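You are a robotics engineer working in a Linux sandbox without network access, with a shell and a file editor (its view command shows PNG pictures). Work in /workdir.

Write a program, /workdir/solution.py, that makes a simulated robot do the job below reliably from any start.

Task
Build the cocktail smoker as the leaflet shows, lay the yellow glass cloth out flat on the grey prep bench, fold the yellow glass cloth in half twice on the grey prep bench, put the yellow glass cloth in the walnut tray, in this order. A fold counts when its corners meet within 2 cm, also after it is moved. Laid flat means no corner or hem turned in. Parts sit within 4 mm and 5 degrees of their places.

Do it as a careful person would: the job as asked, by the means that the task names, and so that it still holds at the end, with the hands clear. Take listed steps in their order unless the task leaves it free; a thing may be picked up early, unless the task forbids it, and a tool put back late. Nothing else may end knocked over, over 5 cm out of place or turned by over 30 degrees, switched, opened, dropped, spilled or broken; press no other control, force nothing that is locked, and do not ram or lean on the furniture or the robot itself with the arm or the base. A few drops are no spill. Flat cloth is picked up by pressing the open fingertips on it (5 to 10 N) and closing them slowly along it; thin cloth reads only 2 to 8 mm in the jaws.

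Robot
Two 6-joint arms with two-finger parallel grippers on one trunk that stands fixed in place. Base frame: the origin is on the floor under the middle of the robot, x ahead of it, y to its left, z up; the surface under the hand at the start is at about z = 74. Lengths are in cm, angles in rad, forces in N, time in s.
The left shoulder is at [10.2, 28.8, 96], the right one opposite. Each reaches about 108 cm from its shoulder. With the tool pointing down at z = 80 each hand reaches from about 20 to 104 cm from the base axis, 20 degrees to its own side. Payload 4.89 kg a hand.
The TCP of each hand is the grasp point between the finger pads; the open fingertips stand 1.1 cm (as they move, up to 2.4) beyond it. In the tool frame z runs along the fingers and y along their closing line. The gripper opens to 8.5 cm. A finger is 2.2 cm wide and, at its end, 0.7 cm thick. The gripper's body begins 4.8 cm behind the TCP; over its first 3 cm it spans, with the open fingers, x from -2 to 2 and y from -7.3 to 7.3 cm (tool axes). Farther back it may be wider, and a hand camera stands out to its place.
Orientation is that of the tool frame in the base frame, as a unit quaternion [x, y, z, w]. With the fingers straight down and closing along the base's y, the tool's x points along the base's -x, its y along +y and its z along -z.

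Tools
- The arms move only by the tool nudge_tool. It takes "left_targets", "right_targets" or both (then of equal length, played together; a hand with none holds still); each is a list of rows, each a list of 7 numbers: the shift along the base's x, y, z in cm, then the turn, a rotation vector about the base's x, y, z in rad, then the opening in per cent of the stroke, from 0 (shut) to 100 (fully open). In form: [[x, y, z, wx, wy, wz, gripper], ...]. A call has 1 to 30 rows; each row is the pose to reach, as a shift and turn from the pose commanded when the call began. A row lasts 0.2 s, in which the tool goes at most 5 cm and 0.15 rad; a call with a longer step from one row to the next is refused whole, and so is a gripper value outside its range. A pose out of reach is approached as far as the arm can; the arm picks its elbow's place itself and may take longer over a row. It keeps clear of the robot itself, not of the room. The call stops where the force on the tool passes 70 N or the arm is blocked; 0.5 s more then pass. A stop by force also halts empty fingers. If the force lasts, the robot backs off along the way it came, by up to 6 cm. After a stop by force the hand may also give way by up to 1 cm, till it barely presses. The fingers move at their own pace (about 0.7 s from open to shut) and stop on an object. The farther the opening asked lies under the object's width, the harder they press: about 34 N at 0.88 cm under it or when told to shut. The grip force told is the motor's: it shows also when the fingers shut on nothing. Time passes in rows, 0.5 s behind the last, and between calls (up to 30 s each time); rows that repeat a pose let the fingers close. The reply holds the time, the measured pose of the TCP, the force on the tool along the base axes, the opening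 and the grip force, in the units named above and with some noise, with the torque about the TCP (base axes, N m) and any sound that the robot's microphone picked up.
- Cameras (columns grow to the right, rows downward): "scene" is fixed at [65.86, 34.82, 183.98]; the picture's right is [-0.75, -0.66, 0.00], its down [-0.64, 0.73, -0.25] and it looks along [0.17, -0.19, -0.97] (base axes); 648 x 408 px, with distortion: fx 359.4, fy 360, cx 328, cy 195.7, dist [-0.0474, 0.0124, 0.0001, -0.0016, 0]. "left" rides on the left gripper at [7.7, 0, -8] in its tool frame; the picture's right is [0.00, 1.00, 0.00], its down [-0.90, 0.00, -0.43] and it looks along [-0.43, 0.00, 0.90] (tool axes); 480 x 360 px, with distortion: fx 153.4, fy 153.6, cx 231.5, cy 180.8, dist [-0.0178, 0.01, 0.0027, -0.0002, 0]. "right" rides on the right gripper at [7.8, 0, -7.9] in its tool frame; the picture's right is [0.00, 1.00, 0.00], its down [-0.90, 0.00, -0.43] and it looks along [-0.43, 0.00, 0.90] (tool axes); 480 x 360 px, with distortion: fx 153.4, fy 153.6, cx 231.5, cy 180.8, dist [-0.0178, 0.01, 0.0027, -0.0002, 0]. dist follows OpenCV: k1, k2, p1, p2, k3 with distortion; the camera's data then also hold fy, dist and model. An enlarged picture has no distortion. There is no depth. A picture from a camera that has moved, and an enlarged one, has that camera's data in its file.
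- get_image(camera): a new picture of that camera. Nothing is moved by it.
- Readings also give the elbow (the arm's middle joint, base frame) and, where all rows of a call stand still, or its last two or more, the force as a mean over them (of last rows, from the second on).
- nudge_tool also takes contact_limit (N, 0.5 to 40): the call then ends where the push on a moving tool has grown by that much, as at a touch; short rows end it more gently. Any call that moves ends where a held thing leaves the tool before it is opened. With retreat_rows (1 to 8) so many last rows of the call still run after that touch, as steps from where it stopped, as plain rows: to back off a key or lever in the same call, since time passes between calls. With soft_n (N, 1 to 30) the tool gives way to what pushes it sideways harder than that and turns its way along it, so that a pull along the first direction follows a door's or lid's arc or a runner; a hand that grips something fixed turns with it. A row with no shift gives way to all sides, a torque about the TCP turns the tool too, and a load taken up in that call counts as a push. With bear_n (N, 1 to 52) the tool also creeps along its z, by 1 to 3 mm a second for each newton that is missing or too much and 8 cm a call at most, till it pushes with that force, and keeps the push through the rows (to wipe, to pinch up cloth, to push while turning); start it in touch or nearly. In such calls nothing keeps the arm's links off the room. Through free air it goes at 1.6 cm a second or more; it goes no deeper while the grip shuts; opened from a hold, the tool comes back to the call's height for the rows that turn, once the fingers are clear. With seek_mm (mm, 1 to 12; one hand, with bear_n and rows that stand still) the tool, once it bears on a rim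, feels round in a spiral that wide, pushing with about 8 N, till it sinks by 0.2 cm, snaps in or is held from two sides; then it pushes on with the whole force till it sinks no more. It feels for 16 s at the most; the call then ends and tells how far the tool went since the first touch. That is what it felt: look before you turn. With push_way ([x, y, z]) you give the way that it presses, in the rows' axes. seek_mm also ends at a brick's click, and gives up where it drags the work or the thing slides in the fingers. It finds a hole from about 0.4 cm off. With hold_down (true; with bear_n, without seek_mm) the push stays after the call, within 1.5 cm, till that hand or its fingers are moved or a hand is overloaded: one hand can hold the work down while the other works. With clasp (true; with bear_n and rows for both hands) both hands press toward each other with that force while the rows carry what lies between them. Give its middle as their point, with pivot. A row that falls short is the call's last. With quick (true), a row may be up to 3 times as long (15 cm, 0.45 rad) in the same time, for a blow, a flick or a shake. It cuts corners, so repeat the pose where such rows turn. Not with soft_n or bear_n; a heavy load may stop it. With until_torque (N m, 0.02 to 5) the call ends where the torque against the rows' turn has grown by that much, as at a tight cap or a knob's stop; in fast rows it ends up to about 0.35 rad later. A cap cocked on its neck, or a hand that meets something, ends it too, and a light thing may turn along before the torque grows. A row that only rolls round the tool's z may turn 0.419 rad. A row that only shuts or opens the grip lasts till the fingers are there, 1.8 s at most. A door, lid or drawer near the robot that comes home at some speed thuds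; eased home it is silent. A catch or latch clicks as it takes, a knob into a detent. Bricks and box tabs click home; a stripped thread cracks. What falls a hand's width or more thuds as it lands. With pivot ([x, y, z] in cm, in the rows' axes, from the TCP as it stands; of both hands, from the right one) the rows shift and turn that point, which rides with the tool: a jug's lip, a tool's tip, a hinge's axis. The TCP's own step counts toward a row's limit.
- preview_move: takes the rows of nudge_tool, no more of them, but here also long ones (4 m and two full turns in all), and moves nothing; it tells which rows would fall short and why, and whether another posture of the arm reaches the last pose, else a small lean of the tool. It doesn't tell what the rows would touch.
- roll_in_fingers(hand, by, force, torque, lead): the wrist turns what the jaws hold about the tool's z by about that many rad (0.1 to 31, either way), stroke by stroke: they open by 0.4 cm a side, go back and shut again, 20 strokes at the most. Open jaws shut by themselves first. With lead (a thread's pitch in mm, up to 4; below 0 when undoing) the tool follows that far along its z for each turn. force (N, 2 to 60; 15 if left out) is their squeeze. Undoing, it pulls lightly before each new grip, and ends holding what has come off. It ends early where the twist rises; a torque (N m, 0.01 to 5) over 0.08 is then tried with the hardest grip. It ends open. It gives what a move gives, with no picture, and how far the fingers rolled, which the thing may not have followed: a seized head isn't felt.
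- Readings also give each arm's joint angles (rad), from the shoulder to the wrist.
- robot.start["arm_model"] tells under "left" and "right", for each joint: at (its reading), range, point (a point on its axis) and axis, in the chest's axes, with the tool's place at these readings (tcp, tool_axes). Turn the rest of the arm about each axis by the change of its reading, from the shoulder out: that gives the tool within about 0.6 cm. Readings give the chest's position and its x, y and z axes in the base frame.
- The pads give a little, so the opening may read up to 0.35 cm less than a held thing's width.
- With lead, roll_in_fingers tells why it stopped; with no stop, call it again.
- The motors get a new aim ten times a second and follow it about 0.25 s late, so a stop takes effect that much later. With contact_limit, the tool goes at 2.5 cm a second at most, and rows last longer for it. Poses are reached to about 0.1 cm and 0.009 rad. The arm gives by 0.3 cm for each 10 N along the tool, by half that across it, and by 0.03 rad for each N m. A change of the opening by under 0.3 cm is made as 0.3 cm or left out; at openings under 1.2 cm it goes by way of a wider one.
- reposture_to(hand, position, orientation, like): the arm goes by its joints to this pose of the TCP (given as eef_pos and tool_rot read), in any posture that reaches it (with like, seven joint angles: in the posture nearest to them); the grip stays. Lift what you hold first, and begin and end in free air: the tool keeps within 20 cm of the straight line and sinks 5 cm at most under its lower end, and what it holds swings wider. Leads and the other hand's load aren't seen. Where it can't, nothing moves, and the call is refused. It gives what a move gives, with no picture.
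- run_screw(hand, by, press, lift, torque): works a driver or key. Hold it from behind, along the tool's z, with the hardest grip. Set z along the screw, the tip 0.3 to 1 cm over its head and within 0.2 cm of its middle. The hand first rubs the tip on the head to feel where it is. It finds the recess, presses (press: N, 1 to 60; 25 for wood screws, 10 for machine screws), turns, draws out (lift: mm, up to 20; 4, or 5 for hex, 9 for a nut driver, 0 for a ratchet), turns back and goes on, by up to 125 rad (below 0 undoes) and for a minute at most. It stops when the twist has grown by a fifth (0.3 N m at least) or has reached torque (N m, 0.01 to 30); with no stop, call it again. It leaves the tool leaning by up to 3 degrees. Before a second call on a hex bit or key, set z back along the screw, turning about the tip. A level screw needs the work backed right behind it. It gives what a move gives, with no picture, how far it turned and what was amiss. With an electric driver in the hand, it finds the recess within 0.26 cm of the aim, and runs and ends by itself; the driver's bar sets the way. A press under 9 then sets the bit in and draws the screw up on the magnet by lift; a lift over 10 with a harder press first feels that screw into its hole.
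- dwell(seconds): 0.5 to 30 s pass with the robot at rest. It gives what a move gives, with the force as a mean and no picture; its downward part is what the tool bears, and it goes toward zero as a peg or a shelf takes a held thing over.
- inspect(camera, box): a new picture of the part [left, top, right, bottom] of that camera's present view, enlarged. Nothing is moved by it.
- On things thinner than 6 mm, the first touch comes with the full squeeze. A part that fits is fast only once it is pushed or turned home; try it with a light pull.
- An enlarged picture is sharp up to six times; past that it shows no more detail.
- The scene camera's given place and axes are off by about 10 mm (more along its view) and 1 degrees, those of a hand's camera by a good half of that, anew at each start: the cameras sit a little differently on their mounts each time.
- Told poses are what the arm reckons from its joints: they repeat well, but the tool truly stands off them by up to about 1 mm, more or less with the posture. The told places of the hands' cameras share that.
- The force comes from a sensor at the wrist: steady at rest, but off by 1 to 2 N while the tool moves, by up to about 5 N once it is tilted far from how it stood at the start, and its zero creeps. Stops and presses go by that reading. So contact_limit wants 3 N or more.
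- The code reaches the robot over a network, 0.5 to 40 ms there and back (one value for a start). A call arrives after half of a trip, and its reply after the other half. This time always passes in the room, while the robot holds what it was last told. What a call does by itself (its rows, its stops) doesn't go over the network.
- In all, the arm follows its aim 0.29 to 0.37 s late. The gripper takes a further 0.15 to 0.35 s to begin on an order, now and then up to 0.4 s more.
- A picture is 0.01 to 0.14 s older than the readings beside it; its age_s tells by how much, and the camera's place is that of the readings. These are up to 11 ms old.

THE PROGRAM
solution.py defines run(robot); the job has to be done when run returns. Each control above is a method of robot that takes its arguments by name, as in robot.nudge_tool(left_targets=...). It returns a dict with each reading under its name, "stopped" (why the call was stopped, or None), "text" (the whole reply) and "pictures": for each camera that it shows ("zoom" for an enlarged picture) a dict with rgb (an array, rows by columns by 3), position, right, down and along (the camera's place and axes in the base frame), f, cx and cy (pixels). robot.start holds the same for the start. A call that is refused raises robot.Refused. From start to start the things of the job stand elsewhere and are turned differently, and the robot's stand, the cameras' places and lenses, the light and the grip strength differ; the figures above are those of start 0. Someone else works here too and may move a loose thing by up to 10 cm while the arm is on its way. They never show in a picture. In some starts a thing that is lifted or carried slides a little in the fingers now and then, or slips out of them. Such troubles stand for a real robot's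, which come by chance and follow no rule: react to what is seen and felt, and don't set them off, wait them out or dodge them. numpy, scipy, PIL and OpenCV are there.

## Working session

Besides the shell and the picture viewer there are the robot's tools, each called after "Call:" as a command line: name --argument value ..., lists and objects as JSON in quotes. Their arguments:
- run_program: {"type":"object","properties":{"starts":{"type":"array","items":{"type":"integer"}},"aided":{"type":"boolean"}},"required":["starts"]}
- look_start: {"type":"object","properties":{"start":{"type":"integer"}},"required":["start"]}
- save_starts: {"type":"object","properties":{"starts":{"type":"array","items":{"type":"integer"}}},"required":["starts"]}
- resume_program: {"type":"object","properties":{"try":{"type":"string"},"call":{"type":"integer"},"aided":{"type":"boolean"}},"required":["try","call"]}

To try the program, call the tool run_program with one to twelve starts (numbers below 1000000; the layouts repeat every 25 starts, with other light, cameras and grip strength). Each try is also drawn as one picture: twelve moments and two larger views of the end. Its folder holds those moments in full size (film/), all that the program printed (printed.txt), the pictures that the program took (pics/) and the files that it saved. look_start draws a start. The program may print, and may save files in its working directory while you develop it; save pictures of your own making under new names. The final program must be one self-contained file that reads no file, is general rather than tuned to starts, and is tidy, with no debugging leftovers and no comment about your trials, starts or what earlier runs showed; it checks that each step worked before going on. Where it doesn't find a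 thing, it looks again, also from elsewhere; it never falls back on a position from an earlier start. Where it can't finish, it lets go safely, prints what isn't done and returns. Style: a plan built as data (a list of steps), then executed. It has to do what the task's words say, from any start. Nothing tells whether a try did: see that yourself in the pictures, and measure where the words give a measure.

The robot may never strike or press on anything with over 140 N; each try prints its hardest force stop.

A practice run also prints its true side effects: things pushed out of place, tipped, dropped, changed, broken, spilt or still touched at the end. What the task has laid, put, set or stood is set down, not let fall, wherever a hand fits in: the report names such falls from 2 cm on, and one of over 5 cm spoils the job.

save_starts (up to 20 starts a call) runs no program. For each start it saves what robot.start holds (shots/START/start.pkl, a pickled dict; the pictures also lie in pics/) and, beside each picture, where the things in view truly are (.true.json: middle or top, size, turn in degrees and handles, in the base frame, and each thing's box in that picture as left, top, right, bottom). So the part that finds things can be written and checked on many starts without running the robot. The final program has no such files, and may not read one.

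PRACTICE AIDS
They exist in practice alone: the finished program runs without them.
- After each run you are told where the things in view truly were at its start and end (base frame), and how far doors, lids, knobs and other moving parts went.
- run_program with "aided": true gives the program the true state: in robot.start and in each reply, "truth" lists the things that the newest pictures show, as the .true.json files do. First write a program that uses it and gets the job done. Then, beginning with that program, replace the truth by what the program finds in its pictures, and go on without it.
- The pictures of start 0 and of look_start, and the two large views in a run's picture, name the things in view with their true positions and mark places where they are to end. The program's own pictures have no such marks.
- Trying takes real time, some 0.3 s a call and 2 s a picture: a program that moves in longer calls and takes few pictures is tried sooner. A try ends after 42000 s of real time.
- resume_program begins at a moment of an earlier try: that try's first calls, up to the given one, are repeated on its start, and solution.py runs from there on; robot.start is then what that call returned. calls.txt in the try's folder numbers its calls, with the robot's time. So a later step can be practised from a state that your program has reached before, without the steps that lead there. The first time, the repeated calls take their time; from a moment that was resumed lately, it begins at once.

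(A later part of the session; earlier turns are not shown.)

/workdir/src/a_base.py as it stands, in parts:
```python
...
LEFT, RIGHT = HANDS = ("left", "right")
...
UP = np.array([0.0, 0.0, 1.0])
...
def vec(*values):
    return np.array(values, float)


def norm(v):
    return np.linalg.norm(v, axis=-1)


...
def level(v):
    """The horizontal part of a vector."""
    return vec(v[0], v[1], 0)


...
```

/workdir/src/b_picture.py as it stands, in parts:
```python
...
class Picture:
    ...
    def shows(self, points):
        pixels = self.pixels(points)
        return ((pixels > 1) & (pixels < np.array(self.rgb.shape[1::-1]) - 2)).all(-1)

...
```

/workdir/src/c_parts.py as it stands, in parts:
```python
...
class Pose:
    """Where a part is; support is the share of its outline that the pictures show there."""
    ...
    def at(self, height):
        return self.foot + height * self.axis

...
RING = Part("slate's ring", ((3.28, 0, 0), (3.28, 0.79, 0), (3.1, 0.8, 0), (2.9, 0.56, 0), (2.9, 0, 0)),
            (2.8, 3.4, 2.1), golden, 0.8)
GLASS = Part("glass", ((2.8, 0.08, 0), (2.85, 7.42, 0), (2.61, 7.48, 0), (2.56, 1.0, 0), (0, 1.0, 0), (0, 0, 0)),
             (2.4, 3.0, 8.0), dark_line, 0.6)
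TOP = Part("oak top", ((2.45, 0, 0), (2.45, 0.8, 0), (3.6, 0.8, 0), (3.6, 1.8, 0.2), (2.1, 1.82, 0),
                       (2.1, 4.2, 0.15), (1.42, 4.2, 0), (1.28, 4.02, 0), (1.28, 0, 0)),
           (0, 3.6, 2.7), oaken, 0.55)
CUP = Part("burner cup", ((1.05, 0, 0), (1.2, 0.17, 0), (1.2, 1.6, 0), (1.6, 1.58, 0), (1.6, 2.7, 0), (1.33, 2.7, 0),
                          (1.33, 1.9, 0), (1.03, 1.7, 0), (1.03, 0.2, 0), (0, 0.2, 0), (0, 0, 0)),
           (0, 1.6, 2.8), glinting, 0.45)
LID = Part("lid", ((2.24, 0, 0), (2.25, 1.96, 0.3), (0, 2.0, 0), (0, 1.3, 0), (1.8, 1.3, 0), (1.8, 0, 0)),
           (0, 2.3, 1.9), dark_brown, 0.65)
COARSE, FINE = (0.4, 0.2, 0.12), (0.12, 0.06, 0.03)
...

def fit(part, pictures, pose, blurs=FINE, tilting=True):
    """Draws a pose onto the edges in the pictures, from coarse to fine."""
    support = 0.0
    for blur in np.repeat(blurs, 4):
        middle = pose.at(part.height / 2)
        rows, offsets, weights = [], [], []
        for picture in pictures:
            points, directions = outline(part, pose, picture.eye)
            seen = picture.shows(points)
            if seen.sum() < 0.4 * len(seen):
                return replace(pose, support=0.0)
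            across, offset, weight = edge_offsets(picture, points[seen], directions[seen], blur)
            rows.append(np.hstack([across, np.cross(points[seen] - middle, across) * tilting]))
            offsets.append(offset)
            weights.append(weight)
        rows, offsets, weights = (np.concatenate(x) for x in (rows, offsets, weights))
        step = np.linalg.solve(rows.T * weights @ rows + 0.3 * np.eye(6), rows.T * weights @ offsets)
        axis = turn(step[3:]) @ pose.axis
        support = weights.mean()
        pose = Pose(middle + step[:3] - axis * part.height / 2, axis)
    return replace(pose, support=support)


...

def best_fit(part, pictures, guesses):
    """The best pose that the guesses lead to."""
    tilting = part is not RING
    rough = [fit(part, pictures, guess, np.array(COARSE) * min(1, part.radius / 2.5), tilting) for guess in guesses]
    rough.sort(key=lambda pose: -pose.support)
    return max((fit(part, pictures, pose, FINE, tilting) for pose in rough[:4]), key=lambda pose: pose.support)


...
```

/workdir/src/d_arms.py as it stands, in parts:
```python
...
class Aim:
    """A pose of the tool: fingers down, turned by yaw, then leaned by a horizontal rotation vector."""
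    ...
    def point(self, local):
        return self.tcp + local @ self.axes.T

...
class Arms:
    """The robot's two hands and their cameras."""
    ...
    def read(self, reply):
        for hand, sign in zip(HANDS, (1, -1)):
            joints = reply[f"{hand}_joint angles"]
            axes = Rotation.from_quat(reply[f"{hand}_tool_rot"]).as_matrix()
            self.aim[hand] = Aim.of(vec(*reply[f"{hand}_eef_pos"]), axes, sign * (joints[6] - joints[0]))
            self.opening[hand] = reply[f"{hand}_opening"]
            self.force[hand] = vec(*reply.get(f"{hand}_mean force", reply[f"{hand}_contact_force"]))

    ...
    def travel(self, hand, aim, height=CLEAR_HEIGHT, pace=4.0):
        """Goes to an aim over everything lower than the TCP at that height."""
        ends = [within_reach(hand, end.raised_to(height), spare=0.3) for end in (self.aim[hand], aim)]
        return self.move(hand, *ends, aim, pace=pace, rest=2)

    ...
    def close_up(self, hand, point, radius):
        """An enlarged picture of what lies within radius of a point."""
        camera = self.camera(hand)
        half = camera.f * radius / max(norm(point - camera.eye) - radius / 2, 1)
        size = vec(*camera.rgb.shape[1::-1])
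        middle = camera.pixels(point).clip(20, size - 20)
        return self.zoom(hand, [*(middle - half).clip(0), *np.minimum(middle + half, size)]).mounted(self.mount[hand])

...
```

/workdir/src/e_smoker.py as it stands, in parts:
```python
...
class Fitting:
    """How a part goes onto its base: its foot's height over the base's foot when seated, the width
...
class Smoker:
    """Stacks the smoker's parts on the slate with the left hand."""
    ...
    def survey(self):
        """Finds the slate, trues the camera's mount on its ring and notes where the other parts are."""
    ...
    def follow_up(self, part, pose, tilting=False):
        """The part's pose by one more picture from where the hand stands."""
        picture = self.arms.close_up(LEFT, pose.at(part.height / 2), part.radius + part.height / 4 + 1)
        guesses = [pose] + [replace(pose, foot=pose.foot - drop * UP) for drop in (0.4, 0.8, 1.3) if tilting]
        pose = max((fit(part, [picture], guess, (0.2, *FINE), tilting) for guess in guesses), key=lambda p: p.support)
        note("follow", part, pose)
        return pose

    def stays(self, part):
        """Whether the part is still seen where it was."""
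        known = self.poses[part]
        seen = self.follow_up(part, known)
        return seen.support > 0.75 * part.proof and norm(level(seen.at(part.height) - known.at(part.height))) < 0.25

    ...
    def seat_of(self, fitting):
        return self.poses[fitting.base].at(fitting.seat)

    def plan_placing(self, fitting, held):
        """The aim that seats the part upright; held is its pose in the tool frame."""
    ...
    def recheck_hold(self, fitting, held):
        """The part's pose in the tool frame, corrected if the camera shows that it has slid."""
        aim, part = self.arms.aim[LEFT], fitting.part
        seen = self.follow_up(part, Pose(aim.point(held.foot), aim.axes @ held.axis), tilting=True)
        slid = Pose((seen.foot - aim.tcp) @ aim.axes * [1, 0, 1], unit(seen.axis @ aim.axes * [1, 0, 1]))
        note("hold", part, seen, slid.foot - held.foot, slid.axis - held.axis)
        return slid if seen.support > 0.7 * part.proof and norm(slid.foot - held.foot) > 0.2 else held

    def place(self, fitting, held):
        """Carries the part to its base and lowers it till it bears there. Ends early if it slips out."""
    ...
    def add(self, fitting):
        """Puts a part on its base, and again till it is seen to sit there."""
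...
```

```bash
cd /workdir; cat src/e_smoker.py; cat dev/dbg.py dev/r1.py dev/b.sh
```

```text
# ---------------------------------------------------------------- building the smoker

@dataclass(frozen=True)
class Fitting:
    """How a part goes onto its base: its foot's height over the base's foot when seated, the width
    and height at which the jaws hold it, and how far the fingertips pass that place."""
    part: Part
    base: Part
    seat: float
    width: float
    grip_height: float
    depth: float


SLATE_RADIUS, SLATE_THICKNESS = 8.5, 1.4
OVERVIEWS = (Aim(vec(82, 34, 105)), Aim(vec(84, 54, 105)), Aim(vec(82, 22, 104), 1.2), Aim(vec(82, 56, 104), -1.2))
RING_VIEWS = ((24, 0, 0.1, -0.2, 0), (20, -1.5, 0.35, 0.05, 0.25), (20, 1.5, 0.35, 0.05, -0.25),
              (20, 0, 0.7, 0.17, 0), (30, 0, 0, 0, 0))


def hand_shape(opening):
    """The hand as balls (x, y, z, radius) in the tool frame."""
    half, tip = opening / 2, finger_length(opening)
    finger = [(x, half + 0.35, z, 0.4) for x in (-0.8, 0, 0.8) for z in (tip - 0.4, tip - 1.6)]
    finger += [(0, half + 1.0, -2, 1.3), (0, half + 1.6, -4.2, 1.6), (0, 5.3, -6.5, 2.2), (0, 1.8, -6.8, 2.2)]
    body = [(0, 0, -11, 4.5), (0, 0, -17, 5), (4.5, 0, -9.5, 2.5), (7.7, 0, -9, 2.8)]
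    return np.array(finger + [(x, -y, z, r) for x, y, z, r in finger] + body)


def distance_to_cylinder(points, pose, radius, height):
    z = (points - pose.foot) @ pose.axis
    r = norm(points - pose.foot - z[:, None] * pose.axis)
    return np.hypot((r - radius).clip(0), (np.abs(z - height / 2) - height / 2).clip(0))


class Smoker:
    """Stacks the smoker's parts on the slate with the left hand."""

    def __init__(self, arms):
        self.arms = arms
        self.poses = {}

    # Seeing

    def overviews(self, aims):
        pictures = []
        for aim in aims:
            self.arms.travel(LEFT, aim)
            pictures.append(self.arms.overview(LEFT))
        return pictures

    def survey(self):
        """Finds the slate, trues the camera's mount on its ring and notes where the other parts are."""
        for aims in (OVERVIEWS[:2], OVERVIEWS[2:], OVERVIEWS[:2]):
            pictures = self.overviews(aims)
            if any(self.true_camera(ring) for ring in search(RING, pictures)[:2]):
                pictures = [picture.mounted(self.arms.mount[LEFT]) for picture in pictures]
                for part in (GLASS, TOP, CUP, LID):
                    for pose in search(part, pictures)[:1]:
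                        self.poses[part] = pose
                return
        raise Trouble("the slate wasn't found")

    def true_camera(self, ring):
        pictures, rings = [], []
        point = at_height(ring.foot, BENCH + SLATE_THICKNESS + RING.height)
        for view in RING_VIEWS:
            self.arms.travel(LEFT, self.arms.viewpoint(LEFT, point, *view), BENCH + 13)
            pictures.append(self.arms.close_up(LEFT, point, 6))
            rings += search(RING, pictures[-1:])[:1]
            if len(rings) < len(pictures) or rings[-1].support < RING.proof:
                return False
        error, ring, disagreement = mount_error(pictures, rings)
        if disagreement < 0.12:
            self.arms.mount[LEFT], self.poses[RING] = error, ring
        return disagreement < 0.12

    def examine(self, part, guess):
        """The part's pose from two close views of where it is thought to be, or None if it isn't there."""
        middle = guess.at(part.height / 2)
        pictures = []
        for side in (0.7, -0.7) if self.arms.aim[LEFT].yaw > 0 else (-0.7, 0.7):
            aim = self.arms.viewpoint(LEFT, middle, 23 + part.height / 2, side, 0.35, 0.05)
            self.arms.travel(LEFT, within_reach(LEFT, aim.raised_to(self.clear_height())), self.clear_height())
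            pictures.append(self.arms.close_up(LEFT, middle, part.radius + part.height / 4 + 1.5))
        axes = [guess.axis] + (attitudes(part) if part is not RING else [])
        pose = best_fit(part, pictures, [Pose(middle - axis * part.height / 2, axis) for axis in axes])
        if pose.tilt < 0.07:
            pose = fit(part, pictures, Pose(pose.at(part.height / 2) - UP * part.height / 2, UP), FINE[1:], False)
        note("examine", part, pose)
        return pose if pose.support > part.proof else None

    def locate(self, part):
        """Looks where the part was last, then over the whole bench, then over it from elsewhere."""
        for aims in ((), OVERVIEWS[:2], OVERVIEWS[2:], OVERVIEWS[:2]):
            guesses = search(part, self.overviews(aims))[:3] if aims else [self.poses[part]] if part in self.poses else []
            for guess in guesses:
                pose = self.examine(part, guess)
                if pose:
                    self.poses[part] = pose
                    return pose
            self.poses.pop(part, None)
        raise Trouble(f"the {part.name} wasn't found")

    def follow_up(self, part, pose, tilting=False):
        """The part's pose by one more picture from where the hand stands."""
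        picture = self.arms.close_up(LEFT, pose.at(part.height / 2), part.radius + part.height / 4 + 1)
        guesses = [pose] + [replace(pose, foot=pose.foot - drop * UP) for drop in (0.4, 0.8, 1.3) if tilting]
        pose = max((fit(part, [picture], guess, (0.2, *FINE), tilting) for guess in guesses), key=lambda p: p.support)
        note("follow", part, pose)
        return pose

    def stays(self, part):
        """Whether the part is still seen where it was."""
        known = self.poses[part]
        seen = self.follow_up(part, known)
        return seen.support > 0.75 * part.proof and norm(level(seen.at(part.height) - known.at(part.height))) < 0.25

    # Planning

    def clear_height(self):
        """The TCP's height at which the hand, with what it holds, passes over all the parts."""
        tops = [max(pose.at(part.height)[2], BENCH + 8.5) for part, pose in self.poses.items()]
        return max(tops + [BENCH + 8.5]) + (4.5 if self.arms.opening[LEFT] > 8 else 9)

    def clearance(self, aim, opening, part):
        """The gap between the hand and the other parts, the bench, and whatever stands behind the parts."""
        shape = hand_shape(opening)
        points = aim.point(shape[:, :3])
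        gaps = [distance_to_cylinder(points, pose, other.radius, other.height)
                for other, pose in self.poses.items() if other is not part]
        slate = Pose(self.poses[RING].at(-SLATE_THICKNESS), UP)
        gaps += [distance_to_cylinder(points, slate, SLATE_RADIUS, SLATE_THICKNESS) + 0.8,
                 points[:, 2] - BENCH + 0.8, max(100, self.poses[part].foot[0] + 7) - points[:, 0]]
        return (np.array(gaps) - shape[:, 3]).min()

    def plan_grasp(self, fitting, pose):
        """The aim that holds the part across its axis, as nearly along it as reach and neighbours allow."""
        opening = min(STROKE, fitting.width + 2)
        across = unit(np.cross(pose.axis, heading(bearing(pose.axis) + 1e-3) if pose.tilt < 0.5 else UP))
        choices = []
        for spin in np.arange(24) * np.pi / 12:
            closing = turn(spin * pose.axis) @ across
            for skew in np.arange(-10, 11) * 0.14:
                fingers = turn(skew * closing) @ -pose.axis
                tcp = pose.at(fitting.grip_height) + (fitting.depth - finger_length(fitting.width)) * fingers
                aim = Aim.of(tcp, np.column_stack([np.cross(closing, fingers), closing, fingers]))
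                if abs(aim.yaw) > 2.4 or norm(aim.lean) > 0.7 or abs(closing[2]) > 0.15:
                    continue
                if min(spare_reach(LEFT, aim), spare_reach(LEFT, aim.moved(-5 * fingers))) < 0.5:
                    continue
                gap = self.clearance(aim, opening, fitting.part)
                cost = 3 * abs(skew) + 1.5 * norm(aim.lean) + 8 * norm(aim.lean) ** 3 + 0.3 * abs(aim.yaw)
                if gap > 0:
                    choices.append((cost + 4 * abs(closing[2]) + 2 * max(0, 1.5 - gap) ** 2, aim))
        if not choices:
            raise Trouble(f"the {fitting.part.name} lies where the hand can't take it")
        return min(choices, key=lambda choice: choice[0])[1], opening

    def seat_of(self, fitting):
        return self.poses[fitting.base].at(fitting.seat)

    def plan_placing(self, fitting, held):
        """The aim that seats the part upright; held is its pose in the tool frame."""
        now = self.arms.aim[LEFT]
        upright = turn(swing(now.axes @ held.axis, UP)) @ now.axes
        choices = []
        for spin in np.arange(-12, 12) * np.pi / 12:
            axes = turn(spin * UP) @ upright
            aim = Aim.of(self.seat_of(fitting) - axes @ held.foot, axes)
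            if abs(aim.yaw) < 2.6 and spare_reach(LEFT, aim.moved(5 * UP)) > 2:
                choices.append((0.2 * abs(aim.yaw - now.yaw) + 0.25 * abs(aim.yaw) - 3 * axes[0, 2], aim))
        if not choices:
            raise Trouble(f"the {fitting.part.name} can't be turned upright over its place")
        return min(choices, key=lambda choice: choice[0])[1]

    # Handling

    def holds(self, fitting):
        return abs(self.arms.opening[LEFT] - fitting.width) < 0.45

    def let_go(self, opening):
        """Opens the jaws and draws the fingers back from between the parts."""
        arms = self.arms
        arms.jaws(opening, LEFT)
        away = unit(UP - arms.aim[LEFT].axes[:, 2])
        arms.move(LEFT, within_reach(LEFT, arms.aim[LEFT].moved(6 * away), spare=0.2), pace=2)
        arms.jaws(STROKE, LEFT)

    def pick(self, fitting, pose):
        """Takes the part; gives its pose in the tool frame, or None if it wasn't got."""
        arms, part = self.arms, fitting.part
        aim, opening = self.plan_grasp(fitting, pose)
        back = -aim.axes[:, 2]
        arms.travel(LEFT, aim.moved(5 * back), self.clear_height())
        arms.jaws(opening, LEFT)
        if self.stays(part) and arms.feel(LEFT, aim, 0.5) < 0.8 and self.stays(part):
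            if norm(aim.tcp - arms.aim[LEFT].tcp) > 0.25:
                arms.move(LEFT, arms.aim[LEFT].moved(0.3 * back))
            arms.jaws(0, LEFT)
            note("grip", part, pose)
            if self.holds(fitting):
                aim = arms.aim[LEFT]
                foot, axis = (pose.foot - aim.tcp) @ aim.axes, pose.axis @ aim.axes
                return Pose(foot * [1, 0, 1], unit(axis * [1, 0, 1]))
        self.let_go(opening)
        return None

    def recheck_hold(self, fitting, held):
        """The part's pose in the tool frame, corrected if the camera shows that it has slid."""
        aim, part = self.arms.aim[LEFT], fitting.part
        seen = self.follow_up(part, Pose(aim.point(held.foot), aim.axes @ held.axis), tilting=True)
        slid = Pose((seen.foot - aim.tcp) @ aim.axes * [1, 0, 1], unit(seen.axis @ aim.axes * [1, 0, 1]))
        note("hold", part, seen, slid.foot - held.foot, slid.axis - held.axis)
        return slid if seen.support > 0.7 * part.proof and norm(slid.foot - held.foot) > 0.2 else held

    def place(self, fitting, held):
        """Carries the part to its base and lowers it till it bears there. Ends early if it slips out."""
        arms, part, base = self.arms, fitting.part, fitting.base
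        mouth = base.height - fitting.seat
        others = [pose.at(other.height)[2] for other, pose in self.poses.items() if other is not part]
        height = max(others) + 2 + norm(held.foot)
        arms.move(LEFT, arms.aim[LEFT].moved(1.5 * UP), pace=0.8, rest=0)
        for attempt in range(4):
            aim = self.plan_placing(fitting, held)
            if self.holds(fitting):
                arms.travel(LEFT, aim.moved((mouth + 2.5) * UP + 7 * heading(aim.yaw)), height, pace=3)
            if not self.holds(fitting):
                return
            if norm(aim.lean) < 0.5 and not self.stays(base):
                self.locate(base)
                continue
            held = self.recheck_hold(fitting, held)
            aim = self.plan_placing(fitting, held)
            arms.move(LEFT, aim.moved((mouth + 2.5) * UP), aim.moved((mouth + 1.2) * UP), pace=2, rest=2)
            if not self.holds(fitting):
                return
            arms.move(LEFT, aim.moved((mouth + 0.8) * UP), rest=2)
            short = arms.feel(LEFT, aim.moved(-0.4 * UP), 0.2) - 0.4
            note("lowered", part, held, short)
            if short < 0.6 * mouth or attempt == 3:
                break
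            arms.move(LEFT, aim.moved((mouth + 2.5) * UP), pace=1)
        self.poses[part] = Pose(arms.aim[LEFT].point(held.foot), UP)
        self.let_go(fitting.width + 1.6)

    def is_seated(self, fitting, pose):
        offset = pose.foot - self.seat_of(fitting)
        return norm(offset[:2]) < 0.35 and abs(offset[2]) < 0.3 and pose.tilt < 0.07

    def add(self, fitting):
        """Puts a part on its base, and again till it is seen to sit there."""
        for _ in range(7):
            pose = self.locate(fitting.part)
            if self.is_seated(fitting, pose):
                return
            held = self.pick(fitting, pose)
            if held:
                self.place(fitting, held)
                self.arms.jaws(STROKE, LEFT)
        raise Trouble(f"the {fitting.part.name} doesn't sit on the {fitting.base.name}")


import time, traceback, pickle
np.set_printoptions(precision=2, suppress=True, linewidth=170)
class Spy:
    def __init__(s, robot):
        s.robot=robot; s.start=robot.start; s.Refused=robot.Refused; s.truth={}; s.t0=time.time(); s.time=0; s.n=0; s.last=None; s.see(robot.start)
    def see(s,r):
        for x in r.get('truth') or []: s.truth[x['name']]=x
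        s.time=r.get('time',s.time); s.last=r
        return r
    def __getattr__(s,name):
        def f(**kw):
            r=s.see(getattr(s.robot,name)(**kw))
            if name not in('get_image','inspect','preview_move'): s.n+=1
            if r.get('stopped') and 'as much as was asked' not in r['stopped']: print(f'   STOP at {s.time:.0f}:',r['stopped'][:150])
            if 'sound' in r or 'thud' in r.get('text',''): print('   SOUND',[l for l in r['text'].split('\n') if 'sound' in l or 'thud' in l])
            return r
        return f
SPY=None
TRUE={'glass':'small rocks glass','oak top':'oak smoker top','burner cup':'steel burner cup','lid':'dark smoker lid',"slate's ring":'serving slate'}
def note(tag,part,pose,*more):
    x=SPY.truth.get(TRUE[part.name]); m=pose.at(part.height/2)
    t=f" err {m-np.array(x['centre'])} tilt {x['tilt']}" if x and tag!='lowered' else ''
    print(f"[{SPY.time:4.0f}] {tag:8s}{part.name:12s} {m} t{np.degrees(pose.tilt):.0f} s{pose.support:.2f}{t}",*[np.round(v,2) for v in more],flush=True)

def run(robot):
    global SPY
    robot=SPY=Spy(robot)
    arms=Arms(robot); smoker=Smoker(arms)
    arms.travel(RIGHT,Aim(vec(58,-32,104)))
    smoker.survey(); print('mount',arms.mount[LEFT],'real',time.time()-SPY.t0)
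    for f in (Fitting(GLASS,RING,0,5.72,5.0,1.2),Fitting(TOP,GLASS,6.7,4.2,3.2,0.95),Fitting(CUP,TOP,2.6,3.15,2.15,0.85),Fitting(LID,CUP,1.6,4.47,1.2,0.8)):
        smoker.add(f)
    arms.travel(LEFT,Aim(vec(62,32,104)))
    print('done real',time.time()-SPY.t0)
#!/bin/bash
cat /workdir/src/[a-x]*.py /workdir/dev/dbg.py "$@" > /workdir/solution.py; python3 -m py_compile /workdir/solution.py
```

```bash
cd /workdir; cat dev/lib.py dev/cl.py dev/mk.sh
```

```text
import time, pickle
import numpy as np, cv2
from scipy.spatial.transform import Rotation as Rot
np.set_printoptions(precision=2, suppress=True, linewidth=160)
HANDS=('left','right')
DOWN=np.diag([-1.,1.,-1.])
def rz(a): return Rot.from_rotvec([0,0,a]).as_matrix()
def ry(a): return Rot.from_rotvec([0,a,0]).as_matrix()
def rx(a): return Rot.from_rotvec([a,0,0]).as_matrix()
def down(yaw=0., pitch=0., roll=0.):
    "pitch>0: fingers point away from the camera side (forward at yaw 0)"
    return rz(yaw)@ry(-pitch)@rx(roll)@DOWN
def V(*a): return np.array(a,float)
class Rig:
    def __init__(s, robot):
        s.robot=robot; s.p={}; s.R={}; s.g={}; s.t0=time.time(); s.last=None
        s.read(robot.start)
        for h in HANDS: s.g[h]=100. if s.last[h+'_opening']>8 else (0. if s.last[h+'_finger_force']>5 else s.last[h+'_opening']/8.5*100)
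        s.log=[]
    def read(s,r):
        if 'left_eef_pos' in r:
            s.last=r
            for h in HANDS:
                s.p[h]=np.array(r[h+'_eef_pos'],float); s.R[h]=Rot.from_quat(r[h+'_tool_rot']).as_matrix()
        if r.get('truth'): s.truth={x['name']:x for x in r['truth']}
        return r
    def say(s,tag,h=None):
        r=s.last
        for k in ([h] if h else HANDS):
            print(f"[{time.time()-s.t0:5.0f}s sim {r['time']:.1f}] {tag} {k} p={s.p[k]} F={r[k+'_contact_force']} open={r[k+'_opening']} ff={r[k+'_finger_force']} stop={r['stopped']}",flush=True)
    def rows(s, paths, **kw):
        "paths: hand -> list of (p,R,g)"
        n=len(next(iter(paths.values())))
        base={h:(s.p[h].copy(),s.R[h].copy()) for h in paths}
        for i in range(0,n,30):
            args={}
            for h,path in paths.items():
                p0,R0=base[h]
                args[h+'_targets']=[[*map(float,p-p0),*map(float,Rot.from_matrix(R@R0.T).as_rotvec()),float(g)] for p,R,g in path[i:i+30]]
                base[h]=path[min(i+29,n-1)][:2]; s.g[h]=path[min(i+29,n-1)][2]
            r=s.read(s.robot.nudge_tool(**args,**kw))
            if r['stopped']: break
        return r
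    def go(s, step=4., turn=0.13, hold=0, n=None, kw=None, **goals):
        "goals: hand=(p,R,g) any None keeps"
        full={}
        N=1
        for h,(p,R,g) in goals.items():
            p=s.p[h] if p is None else np.array(p,float); R=s.R[h] if R is None else R; g=s.g[h] if g is None else g
            w=Rot.from_matrix(R@s.R[h].T).as_rotvec(); full[h]=(p,w,g)
            N=max(N,int(np.ceil(np.linalg.norm(p-s.p[h])/step)),int(np.ceil(np.linalg.norm(w)/turn)))
        if n: N=max(N,n)
        u=np.r_[np.arange(1,N+1)/N,np.ones(hold)]
        paths={h:[(s.p[h]+(p-s.p[h])*a,Rot.from_rotvec(w*a).as_matrix()@s.R[h],s.g[h]+(g-s.g[h])*a) for a in u] for h,(p,w,g) in full.items()}
        return s.rows(paths,**(kw or {}))
    def pic(s,cam):
        r=s.read(s.robot.get_image(camera=cam)); return r['pictures'][cam]
    def zoom(s,cam,box):
        r=s.read(s.robot.inspect(camera=cam,box=[int(round(b)) for b in box])); return r['pictures']['zoom']
    def zoom_at(s,cam,P,half):
        "box round a sphere of radius half (cm) at P"
        c=s.camera(cam); uv=project(c,np.array([P],float))[0]
        d=(np.array(P)-c['position'])@c['along']; r=c['f']*half/d
        H,W=c['rgb'].shape[:2]
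        return s.zoom(cam,[max(0,uv[0]-r),max(0,uv[1]-r),min(W,uv[0]+r),min(H,uv[1]+r)])
    def camera(s,cam):
        c=dict(s.cams[cam]) if hasattr(s,'cams') else None
        if c is None:
            s.cams={}
            for k in ('scene','left','right'):
                s.cams[k]=s.robot.start['pictures'][k] if k in s.robot.start.get('pictures',{}) else s.pic(k)
            c=dict(s.cams[cam])
        if cam!='scene':
            R=s.R[cam]; c['position']=s.p[cam]+R@V(7.75,0,-8); c['right']=R@V(0,1,0); c['down']=R@V(-.904,0,-.428); c['along']=R@V(-.428,0,.904)
        return c
    def cloth(s):
        x=s.truth.get('yellow glass cloth')
        if x: print('   cloth',{k:v for k,v in x.items() if k not in('name','box','corners')},flush=True)
        return x
def project(c,P):
    d=np.asarray(P,float)-c['position']
    x=d@c['right']/(d@c['along']); y=d@c['down']/(d@c['along'])
    if 'dist' in c:
        k1,k2,p1,p2,k3=c['dist']; r2=x*x+y*y; k=1+k1*r2+k2*r2**2+k3*r2**3
        x,y=x*k+2*p1*x*y+p2*(r2+2*x*x),y*k+p1*(r2+2*y*y)+2*p2*x*y
    return np.stack([c['cx']+c['f']*x,c['cy']+c.get('fy',c['f'])*y],-1)
SH={'left':V(6,42,96),'right':V(6,-42,96)}
def spare(h,p,R):
    "cm of reach to spare"
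    z=R[:,2]; w=np.asarray(p,float)-24.2*z-SH[h]; d=np.hypot(w[0],w[1]); sg=1 if h=='left' else -1
    a=np.arctan2(w[1],w[0])+sg*np.arcsin(13.4/d); e=V(np.cos(a),np.sin(a),0); n=V(-e[1],e[0],0)
    ax=np.cross(z,n); ax/=np.linalg.norm(ax)
    q=w-10*ax
    return 81.7-np.hypot(q@e,q[2])
def lean(h,p,yaw,margin=2.,tip=2.4):
    "rotation with fingertip at p, leaning outward as little as needed"
    o=np.asarray(p,float)-SH[h]; o[2]=0; o/=np.linalg.norm(o)
    for t in np.arange(0,1.2,0.05):
        R=Rot.from_rotvec(t*np.cross(V(0,0,-1),o)).as_matrix()@down(yaw)
        if spare(h,p-tip*R[:,2],R)>margin: break
    return R

def pinch(g,h,P,R,width=40,force=7,tag=''):
    "P: point on the bench between the fingertips"
    z=R[:,2]; P=V(P[0],P[1],74.)
    g.go(**{h:(P-2.4*z+V(0,0,8),R,width)})
    g.go(**{h:(P-2.4*z+V(0,0,1.8),R,width)})
    g.go(**{h:(P-2.4*z+V(0,0,-1),R,width)},step=0.5,kw=dict(contact_limit=4)); g.say('touch'+tag,h)
    p,R=g.p[h],g.R[h]
    g.rows({h:[(p,R,w) for w in (width,width*.7,width*.4,0,0)]},bear_n=force); g.say('pinch'+tag,h)

TIP=2.4
def tip(g,h): return g.p[h]+TIP*g.R[h][:,2]
def leanc(h,p,yaw,margin=1.5,extra=None):
    o=np.asarray(p,float)-SH[h]; o[2]=0; o/=np.linalg.norm(o)
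    B=down(yaw) if extra is None else Rot.from_rotvec(extra).as_matrix()@down(yaw)
    for t in np.arange(0,1.4,0.01):
        R=Rot.from_rotvec(t*np.cross(V(0,0,-1),o)).as_matrix()@B
        if spare(h,p-TIP*R[:,2],R)>margin: break
    else: print('unreachable',h,p)
    return R
def through(g,way,step=2.,turn=0.1,**kw):
    "way: list of dict hand->(tip,R,grip); straight pieces between them"
    hs=list(way[0]); paths={h:[] for h in hs}; cur={h:(tip(g,h),g.R[h],g.g[h]) for h in hs}
    for w in way:
        w={h:(np.array(w[h][0],float),cur[h][1] if w[h][1] is None else w[h][1],cur[h][2] if w[h][2] is None else w[h][2]) for h in hs}
        rv={h:Rot.from_matrix(w[h][1]@cur[h][1].T).as_rotvec() for h in hs}
        n=int(np.ceil(max(1e-3,*(max(np.linalg.norm(w[h][0]-cur[h][0])/step,np.linalg.norm(rv[h])/turn) for h in hs))))
        for h in hs:
            for a in np.arange(1,n+1)/n:
                R=Rot.from_rotvec(a*rv[h]).as_matrix()@cur[h][1]
                paths[h].append((cur[h][0]+a*(w[h][0]-cur[h][0])-TIP*R[:,2],R,w[h][2]))
        cur=w
    r=g.rows(paths,**kw)
    for h in hs:
        e=np.linalg.norm(g.p[h]-paths[h][-1][0])
        if e>0.6: print('SHORT',h,e,r['stopped'],r['text'][-300:])
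    return r
def pair(mid,ang,L,z=None,yaws=(0,0),extra=(None,None)):
    "ang: direction from right hand to left hand"
    u=V(np.cos(ang),np.sin(ang),0); out={}
    for h,s,y,e in zip(HANDS,(1,-1),yaws,extra):
        p=np.array(mid,float)+s*u*L/2
        out[h]=(p,leanc(h,p,ang-np.pi/2+y,extra=e),None)
    return out
def sides(c):
    C=np.array(c['own_corners']); print('   sides',np.linalg.norm(C-np.roll(C,-1,0),axis=1),'diag',np.linalg.norm(C[0]-C[2]),np.linalg.norm(C[1]-C[3]))
def park(g):
    g.go(left=([62,32,103],down(),None),right=([62,-32,103],down(),None))
def slide(g,h,P,Q,yaw=0.,force=4,width=0):
    P=V(P[0],P[1],74.); Q=V(Q[0],Q[1],74.)
    R=leanc(h,max((P,Q),key=lambda p:np.linalg.norm(p-SH[h])),yaw); z=R[:,2]
    g.go(**{h:(P-TIP*z+V(0,0,8),R,width)})
    g.go(**{h:(P-TIP*z+V(0,0,1.8),R,width)})
    g.go(**{h:(P-TIP*z+V(0,0,-1),R,width)},step=0.5,kw=dict(contact_limit=3)); g.say('touch',h)
    g.go(**{h:(g.p[h]+Q-P,None,None)},step=0.8,kw=dict(bear_n=force,push_way=[0,0,-1])); g.say('slid',h)
    g.go(**{h:(g.p[h]+V(0,0,8),None,None)})
def pinch2(g,spots,width=47,force=7,n=4):
    "spots: hand->(P,R)"
    T={h:(V(P[0],P[1],74.)-TIP*R[:,2],R) for h,(P,R) in spots.items()}
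    g.go(**{h:(p+V(0,0,6),R,width) for h,(p,R) in T.items()})
    g.go(**{h:(p+V(0,0,1.5),R,width) for h,(p,R) in T.items()})
    g.go(**{h:(p+V(0,0,.1),R,width) for h,(p,R) in T.items()})
    g.rows({h:[(g.p[h],g.R[h],width)]*2+[(g.p[h],g.R[h],x) for x in np.linspace(width,15,n)[1:]]+[(g.p[h],g.R[h],0)] for h in T},bear_n=force,push_way=[0,0,-1]); g.say('pinch')
def gaps(c):
    C=np.array(c['own_corners']); print('   gaps',{f'{i}{j}':round(float(np.linalg.norm(C[i]-C[j])),1) for i in range(4) for j in range(i)})
#!/bin/bash
# usage: dev/mk.sh exp.py  -> solution.py
cat /workdir/dev/lib.py "$@" > /workdir/solution.py
```

```bash
cd /workdir; for f in e4 e5 e6 e10 e11; do echo "#### $f"; cat dev/$f.py; done; cat dev/pv.sh dev/mont.py
```

```text
#### e4

def run(robot):
    g=Rig(robot); g.pic('scene'); g.g['right']=g.g['left']=0; c=g.cloth()
    L=35.3
    way=[pair([72,0,103],np.pi/2,L)]+[pair([72,-10*a,103],np.pi/2-a*1.35,L) for a in np.linspace(0.1,1,10)]
    through(g,way); g.say('turned'); g.cloth(); g.zoom_at('scene',[72,0,90],30)
    way=[pair([73+6*a,-10+22.5*a,100-25.5*min(1,a*1.1)],0.22*(1-a),L) for a in np.linspace(0,1,12)]
    through(g,way,step=1.5); g.say('laid'); g.cloth(); g.zoom_at('scene',[79,0,74],28)
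    g.go(left=(None,None,40),right=(None,None,40),hold=3); g.cloth()
    g.go(left=(g.p['left']+V(-2,3,10),None,None),right=(g.p['right']+V(0,0,10),None,None),step=2); g.cloth()
    park(g)
    g.zoom_at('scene',[79,0,74],28); sides(g.cloth())
#### e5

def run(robot):
    g=Rig(robot); g.pic('scene'); c=g.cloth()
    C=np.array(c['own_corners'])
    g.go(left=([62,16,95],down(),0))
    P=C[2]+V(1.5,-1.2,0)
    slide(g,'left',P,P+V(0,6.5,0)); sides(g.cloth())
    park(g); g.zoom_at('scene',[79,0,74],28)
    C=np.array(g.cloth()['own_corners'])
    P=C[3]+V(-1.2,-1.2,0)
    slide(g,'left',P,P+V(2,2,0)); sides(g.cloth())
    park(g); g.zoom_at('scene',[79,0,74],28)
    C=np.array(g.cloth()['own_corners'])
    P=C[0]+V(-1.2,1.2,0)
    slide(g,'right',P,P+V(2,-2,0)); sides(g.cloth())
    park(g); g.zoom_at('scene',[79,0,74],28)
#### e6

def run(robot):
    g=Rig(robot); g.pic('scene'); c=g.cloth()
    C=np.array(c['own_corners'])
    A=(C[2]+C[3])/2; B=(C[0]+C[1])/2; u=(A-B)/np.linalg.norm(A-B); ang=np.arctan2(u[1],u[0])
    A=A-1.2*u; B=B+1.2*u; L=np.linalg.norm(A-B); mid=(A+B)/2
    Y=(np.pi/2,np.pi/2)
    w=pair(mid,ang,L,yaws=Y)
    g.go(left=(w['left'][0]+V(-3,0,20),w['left'][1],55),right=(w['right'][0]+V(-3,0,20),w['right'][1],55))
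    pinch2(g,{h:w[h][:2] for h in w},width=55); g.cloth()
    g.zoom_at('right',tip(g,'right'),6)
    L+=0.3
    through(g,[pair(mid+V(0,0,z),ang,L,yaws=Y) for z in (3,10,17,23)]); g.say('up'); gaps(g.cloth())
    g.zoom_at('right',tip(g,'right')-V(0,0,8),8)
    f=V(u[1],-u[0],0)
    through(g,[pair(mid+f*(3-x)+V(0,0,z),ang,L,yaws=Y) for x,z in ((0,21),(4,17),(12,10),(19,4),(23,0.8))],step=1.5); g.say('laid'); gaps(g.cloth())
    g.zoom_at('right',tip(g,'right'),8)
    g.go(left=(None,None,30),right=(None,None,30),hold=1); gaps(g.cloth())
    g.go(left=(g.p['left']+V(0,0,10),None,None),right=(g.p['right']+V(0,0,10),None,None),step=2)
    g.go(left=(g.p['left']+V(0,0,15),None,None),right=(g.p['right']+V(0,0,15),None,None))
    park(g)
    g.zoom_at('scene',[72,3,74],20); gaps(g.cloth())
#### e10

def run(robot):
    g=Rig(robot); g.pic('scene'); c=g.cloth()
    C=np.array(c['own_corners']); C[:,2]=74
    a=(C[0]+C[1])/2; b=(C[2]+C[3])/2; v=(b-a)/np.linalg.norm(b-a); u=V(v[1],-v[0],0); ang=np.arctan2(u[1],u[0])
    A=(a+b)/2-1.5*u; B=(a+b)/2-18.3*u; L=np.linalg.norm(A-B); mid=(A+B)/2
    def two(m,L):
        return {'left':(m+u*L/2,down(ang-np.pi,0.),None),'right':(m-u*L/2,down(ang,0.25),None)}
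    print(g.last['left_joint angles'])
    w=two(mid,L)
    g.go(left=([72,15,97],down(ang-np.pi/2),55))
    g.go(left=(w['left'][0]+V(0,0,15),w['left'][1],55),right=(w['right'][0]+V(-3,-5,15),w['right'][1],55)); g.say('over')
    print(g.last['left_joint angles'])
    pinch2(g,{h:w[h][:2] for h in w},width=55); g.cloth()
    g.zoom_at('right',tip(g,'right'),6); g.zoom_at('left',tip(g,'left'),6)
    L+=0.3
    through(g,[two(mid+V(0,0,z),L) for z in (3,10,17)]); g.say('up'); gaps(g.cloth())
    g.zoom_at('right',tip(g,'right')-V(0,0,6),8); g.zoom_at('left',tip(g,'left')-V(0,0,6),8)
    through(g,[two(mid+v*(3-x)+V(0,0,z),L) for x,z in ((0,14.5),(3,11.5),(8,7),(13,3),(16,0.8))],step=1.5); g.say('laid'); gaps(g.cloth())
    g.zoom_at('right',tip(g,'right'),8)
    g.go(left=(None,None,30),right=(None,None,30),hold=1); gaps(g.cloth())
    g.go(left=(g.p['left']+V(0,0,10),None,None),right=(g.p['right']+V(0,0,10),None,None),step=2)
    g.go(left=([70,25,100],down(-np.pi/2),None),right=([58,-30,100],down(),None))
    park(g)
    g.zoom_at('scene',[70,-2,74],15); gaps(g.cloth())
#### e11

def run(robot):
    g=Rig(robot); g.g['left']=g.g['right']=0
    A,B=tip(g,'left'),tip(g,'right'); mid=(A+B)/2; L=np.linalg.norm(A-B); a0=np.arctan2(*(A-B)[1::-1])
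    def two(m,ang,lean,roll=0.):
        u=V(np.cos(ang),np.sin(ang),0); T=Rot.from_rotvec(u*roll).as_matrix()
        return {'left':(m+u*L/2,T@down(ang-np.pi,0.),None),'right':(m-u*L/2,T@down(ang,lean),None)}
    if MODE=='edge':
        way=[two(mid+(V(54,4,91)-mid)*s,a0+(np.pi/2-a0)*s,0.25) for s in np.linspace(0.1,1,10)]
        way+=[two(V(x,4,z),np.pi/2,0.25) for x,z in ((54,78),(58,76),(74,75))]
        through(g,way,step=2)
    if MODE=='drag':
        v=V(-np.sin(a0),np.cos(a0),0); mid[2]=74
        way=[two(mid+v*(10-x)+V(0,0,z),a0,0.25,r) for x,z,r in ((0,15,0),(0,13,0),(3,11,0.1),(9,9,.3),(15,6,.5),(20,3,.7),(24,1.3,.7))]
        through(g,way,step=1.5)
    g.say('laid'); gaps(g.cloth())
    g.zoom_at('right',tip(g,'right'),8)
    g.go(left=(None,None,25),right=(None,None,25),hold=1)
    g.go(**{h:(g.p[h]-5*g.R[h][:,2]+V(0,0,4),None,None) for h in HANDS},step=2)
    gaps(g.cloth()); g.zoom_at('right',tip(g,'right')-V(0,0,9),14)
#!/bin/bash
# usage: pv.sh run cols scale [pattern]
R=$(ls -d /workdir/runs/$1_* | head -1); rm -f /workdir/view/a.png
python3 /workdir/dev/mont.py /workdir/view/a.png $2 $3 $(ls $R/pics/*.png | grep -v '/000_' | grep -E "${4:-.}")
import sys, cv2, numpy as np
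def mont(ims, cols, out, scale=1.0, labels=None):
    ims=[cv2.imread(i) if isinstance(i,str) else i for i in ims]
    ims=[cv2.resize(i,None,fx=scale,fy=scale,interpolation=cv2.INTER_AREA if scale<1 else cv2.INTER_CUBIC) for i in ims]
    h=max(i.shape[0] for i in ims); w=max(i.shape[1] for i in ims)
    rows=(len(ims)+cols-1)//cols
    M=np.zeros((rows*h,cols*w,3),np.uint8)
    for k,i in enumerate(ims):
        if i.ndim==2: i=cv2.cvtColor(i,cv2.COLOR_GRAY2BGR)
        r,c=divmod(k,cols); M[r*h:r*h+i.shape[0],c*w:c*w+i.shape[1]]=i
        if labels: cv2.putText(M,str(labels[k]),(c*w+4,r*h+16),0,0.55,(0,255,0),2)
    cv2.imwrite(out,M)
if __name__=='__main__':
    out=sys.argv[1]; cols=int(sys.argv[2]); sc=float(sys.argv[3]); fs=sys.argv[4:]
    mont(fs,cols,out,sc,[f.split('/')[-1][:-4] for f in fs])
```

View /workdir/start0/pics/000_scene.png

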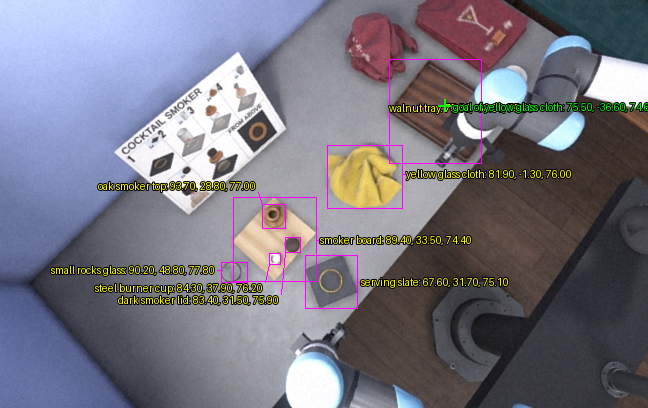

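```bash
cd /workdir; python3 - <<'E'
import re
p='src/c_parts.py'; s=open(p).read()
s=s.replace('''def fit(part, pictures, pose, blurs=FINE, tilting=True):
    """Draws a pose onto the edges in the pictures, from coarse to fine."""''','''def fit(part, pictures, pose, blurs=FINE, tilting=True, floor=0.0):
    """Draws a pose onto the edges in the pictures, from coarse to fine; what lies below floor is hidden."""''')
s=s.replace('''            seen = picture.shows(points)
            if seen.sum() < 0.4 * len(seen):
                return replace(pose, support=0.0)
''','''            bare = points[:, 2] > floor
            seen = picture.shows(points) & bare
            if seen.sum() < 0.4 * bare.sum() + 10:
                return replace(pose, support=0.0)
''')
s=s.replace('''def best_fit(part, pictures, guesses):
    """The best pose that the guesses lead to."""
    tilting = part is not RING
    rough = [fit(part, pictures, guess, np.array(COARSE) * min(1, part.radius / 2.5), tilting) for guess in guesses]
    rough.sort(key=lambda pose: -pose.support)
    return max((fit(part, pictures, pose, FINE, tilting) for pose in rough[:4]), key=lambda pose: pose.support)
''','''def best_fit(part, pictures, guesses, floor=0.0):
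    """The best pose that the guesses lead to."""
    tilting, blurs = part is not RING, np.array(COARSE) * min(1, part.radius / 2.5)
    rough = sorted((fit(part, pictures, guess, blurs, tilting, floor) for guess in guesses), key=lambda p: -p.support)
    return max((fit(part, pictures, pose, FINE, tilting, floor) for pose in rough[:4] + guesses[:1]),
               key=lambda pose: pose.support)
''')
open(p,'w').write(s)
p='src/e_smoker.py'; s=open(p).read()
s=s.replace('''        pose = best_fit(part, pictures, [Pose(middle - axis * part.height / 2, axis) for axis in axes])
        if pose.tilt < 0.07:
            pose = fit(part, pictures, Pose(pose.at(part.height / 2) - UP * part.height / 2, UP), FINE[1:], False)
''','''        floor = self.floor_under(guess)
        pose = best_fit(part, pictures, [Pose(middle - axis * part.height / 2, axis) for axis in axes], floor)
        if pose.tilt < 0.07:
            upright = Pose(pose.at(part.height / 2) - UP * part.height / 2, UP)
            pose = fit(part, pictures, upright, FINE[1:], False, floor)
''')
s=s.replace('''    def examine(self, part, guess):''','''    def floor_under(self, pose):
        """The height below which a part with this pose is hidden by the parts that it sits in."""
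        return max([0] + [other.at(part.height)[2] - 0.3 for part, other in self.poses.items()
                          if norm(level(other.foot - pose.foot)) < 1.5 and other.foot[2] < pose.foot[2] - 1])

    def examine(self, part, guess):''')
a=s.index('    def follow_up('); b=s.index('    # Planning')
s=s[:a]+'''    def stays(self, part):
        """Whether one more picture from where the hand stands shows the part where it was."""
        known = self.poses[part]
        picture = self.arms.close_up(LEFT, known.at(part.height / 2), part.radius + part.height / 4 + 1)
        seen = fit(part, [picture], known, (0.2, *FINE), False, self.floor_under(known))
        note("stays", part, seen)
        return seen.support > 0.75 * part.proof and norm(level(seen.foot - known.foot)) < 0.25

'''+s[b:]
a=s.index('    def recheck_hold('); b=s.index('    def place(')
s=s[:a]+s[b:]
s=s.replace('''            held = self.recheck_hold(fitting, held)
            aim = self.plan_placing(fitting, held)
''','''            note("hold", part, Pose(arms.aim[LEFT].point(held.foot), arms.aim[LEFT].axes @ held.axis))
''')
s=s.replace('''        self.poses[part] = Pose(arms.aim[LEFT].point(held.foot), UP)
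''','''        self.poses[part] = Pose(self.seat_of(fitting), UP)
''')
open(p,'w').write(s)
E
cat > dev/dbg.py <<'E'


import time, traceback, pickle
np.set_printoptions(precision=2, suppress=True, linewidth=170)
class Spy:
    def __init__(s, robot):
        s.robot=robot; s.start=robot.start; s.Refused=robot.Refused; s.truth={}; s.t0=time.time(); s.time=0; s.n=0; s.last=None; s.see(robot.start)
        s.log=open('log.txt','w')
    def see(s,r):
        for x in r.get('truth') or []: s.truth[x['name']]=x
        s.time=r.get('time',s.time); s.last=r
        return r
    def __getattr__(s,name):
        def f(**kw):
            r=s.see(getattr(s.robot,name)(**kw))
            if name not in('get_image','inspect','preview_move'): s.n+=1
            if r.get('stopped') and 'as much as was asked' not in r['stopped']: log('   STOP',r['stopped'][:150])
            if 'sound' in r or 'thud' in r.get('text',''): log('   SOUND',[l for l in r['text'].split('\n') if 'sound' in l or 'thud' in l])
            return r
        return f
SPY=None
def log(*a): print(f"[{SPY.time:4.0f} #{SPY.n}]",*a,file=SPY.log,flush=True)
TRUE={'glass':'small rocks glass','oak top':'oak smoker top','burner cup':'steel burner cup','lid':'dark smoker lid',"slate's ring":'serving slate'}
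def note(tag,part,pose,*more):
    x=SPY.truth.get(TRUE[part.name]); m=pose.at(part.height/2)
    t=f" err {m-np.array(x['centre'])} tilt {x['tilt']}" if x and tag!='lowered' else ''
    log(f"{tag:8s}{part.name:12s} {m} t{np.degrees(pose.tilt):.0f} s{pose.support:.2f}{t}",*[np.round(v,2) for v in more])
FITS=(Fitting(GLASS,RING,0,5.72,5.0,1.2),Fitting(TOP,GLASS,6.7,4.2,3.2,0.95),Fitting(CUP,TOP,2.6,3.15,2.15,0.85),Fitting(LID,CUP,1.6,4.47,1.2,0.8))
def stack_errors():
    t=SPY.truth; b=np.array(t['serving slate']['centre'])
    return ' '.join(f"{np.array(t[TRUE[f.part.name]]['centre'])-b}/{t[TRUE[f.part.name]]['tilt']}" for f in FITS)
E
cat > dev/r1.py <<'E'

def run(robot):
    global SPY
    robot=SPY=Spy(robot)
    arms=Arms(robot); smoker=Smoker(arms)
    arms.travel(RIGHT,Aim(vec(58,-32,104)))
    try:
        smoker.survey(); log('mount',arms.mount[LEFT],'real',time.time()-SPY.t0)
        for f in FITS: smoker.add(f)
    except Trouble as e: print('TROUBLE',e)
    arms.travel(LEFT,Aim(vec(62,32,104)))
    robot.get_image(camera='scene')
    print('sim',SPY.time,'real',round(time.time()-SPY.t0),stack_errors())
E
dev/b.sh dev/r1.py
```

```text
(no output)
```

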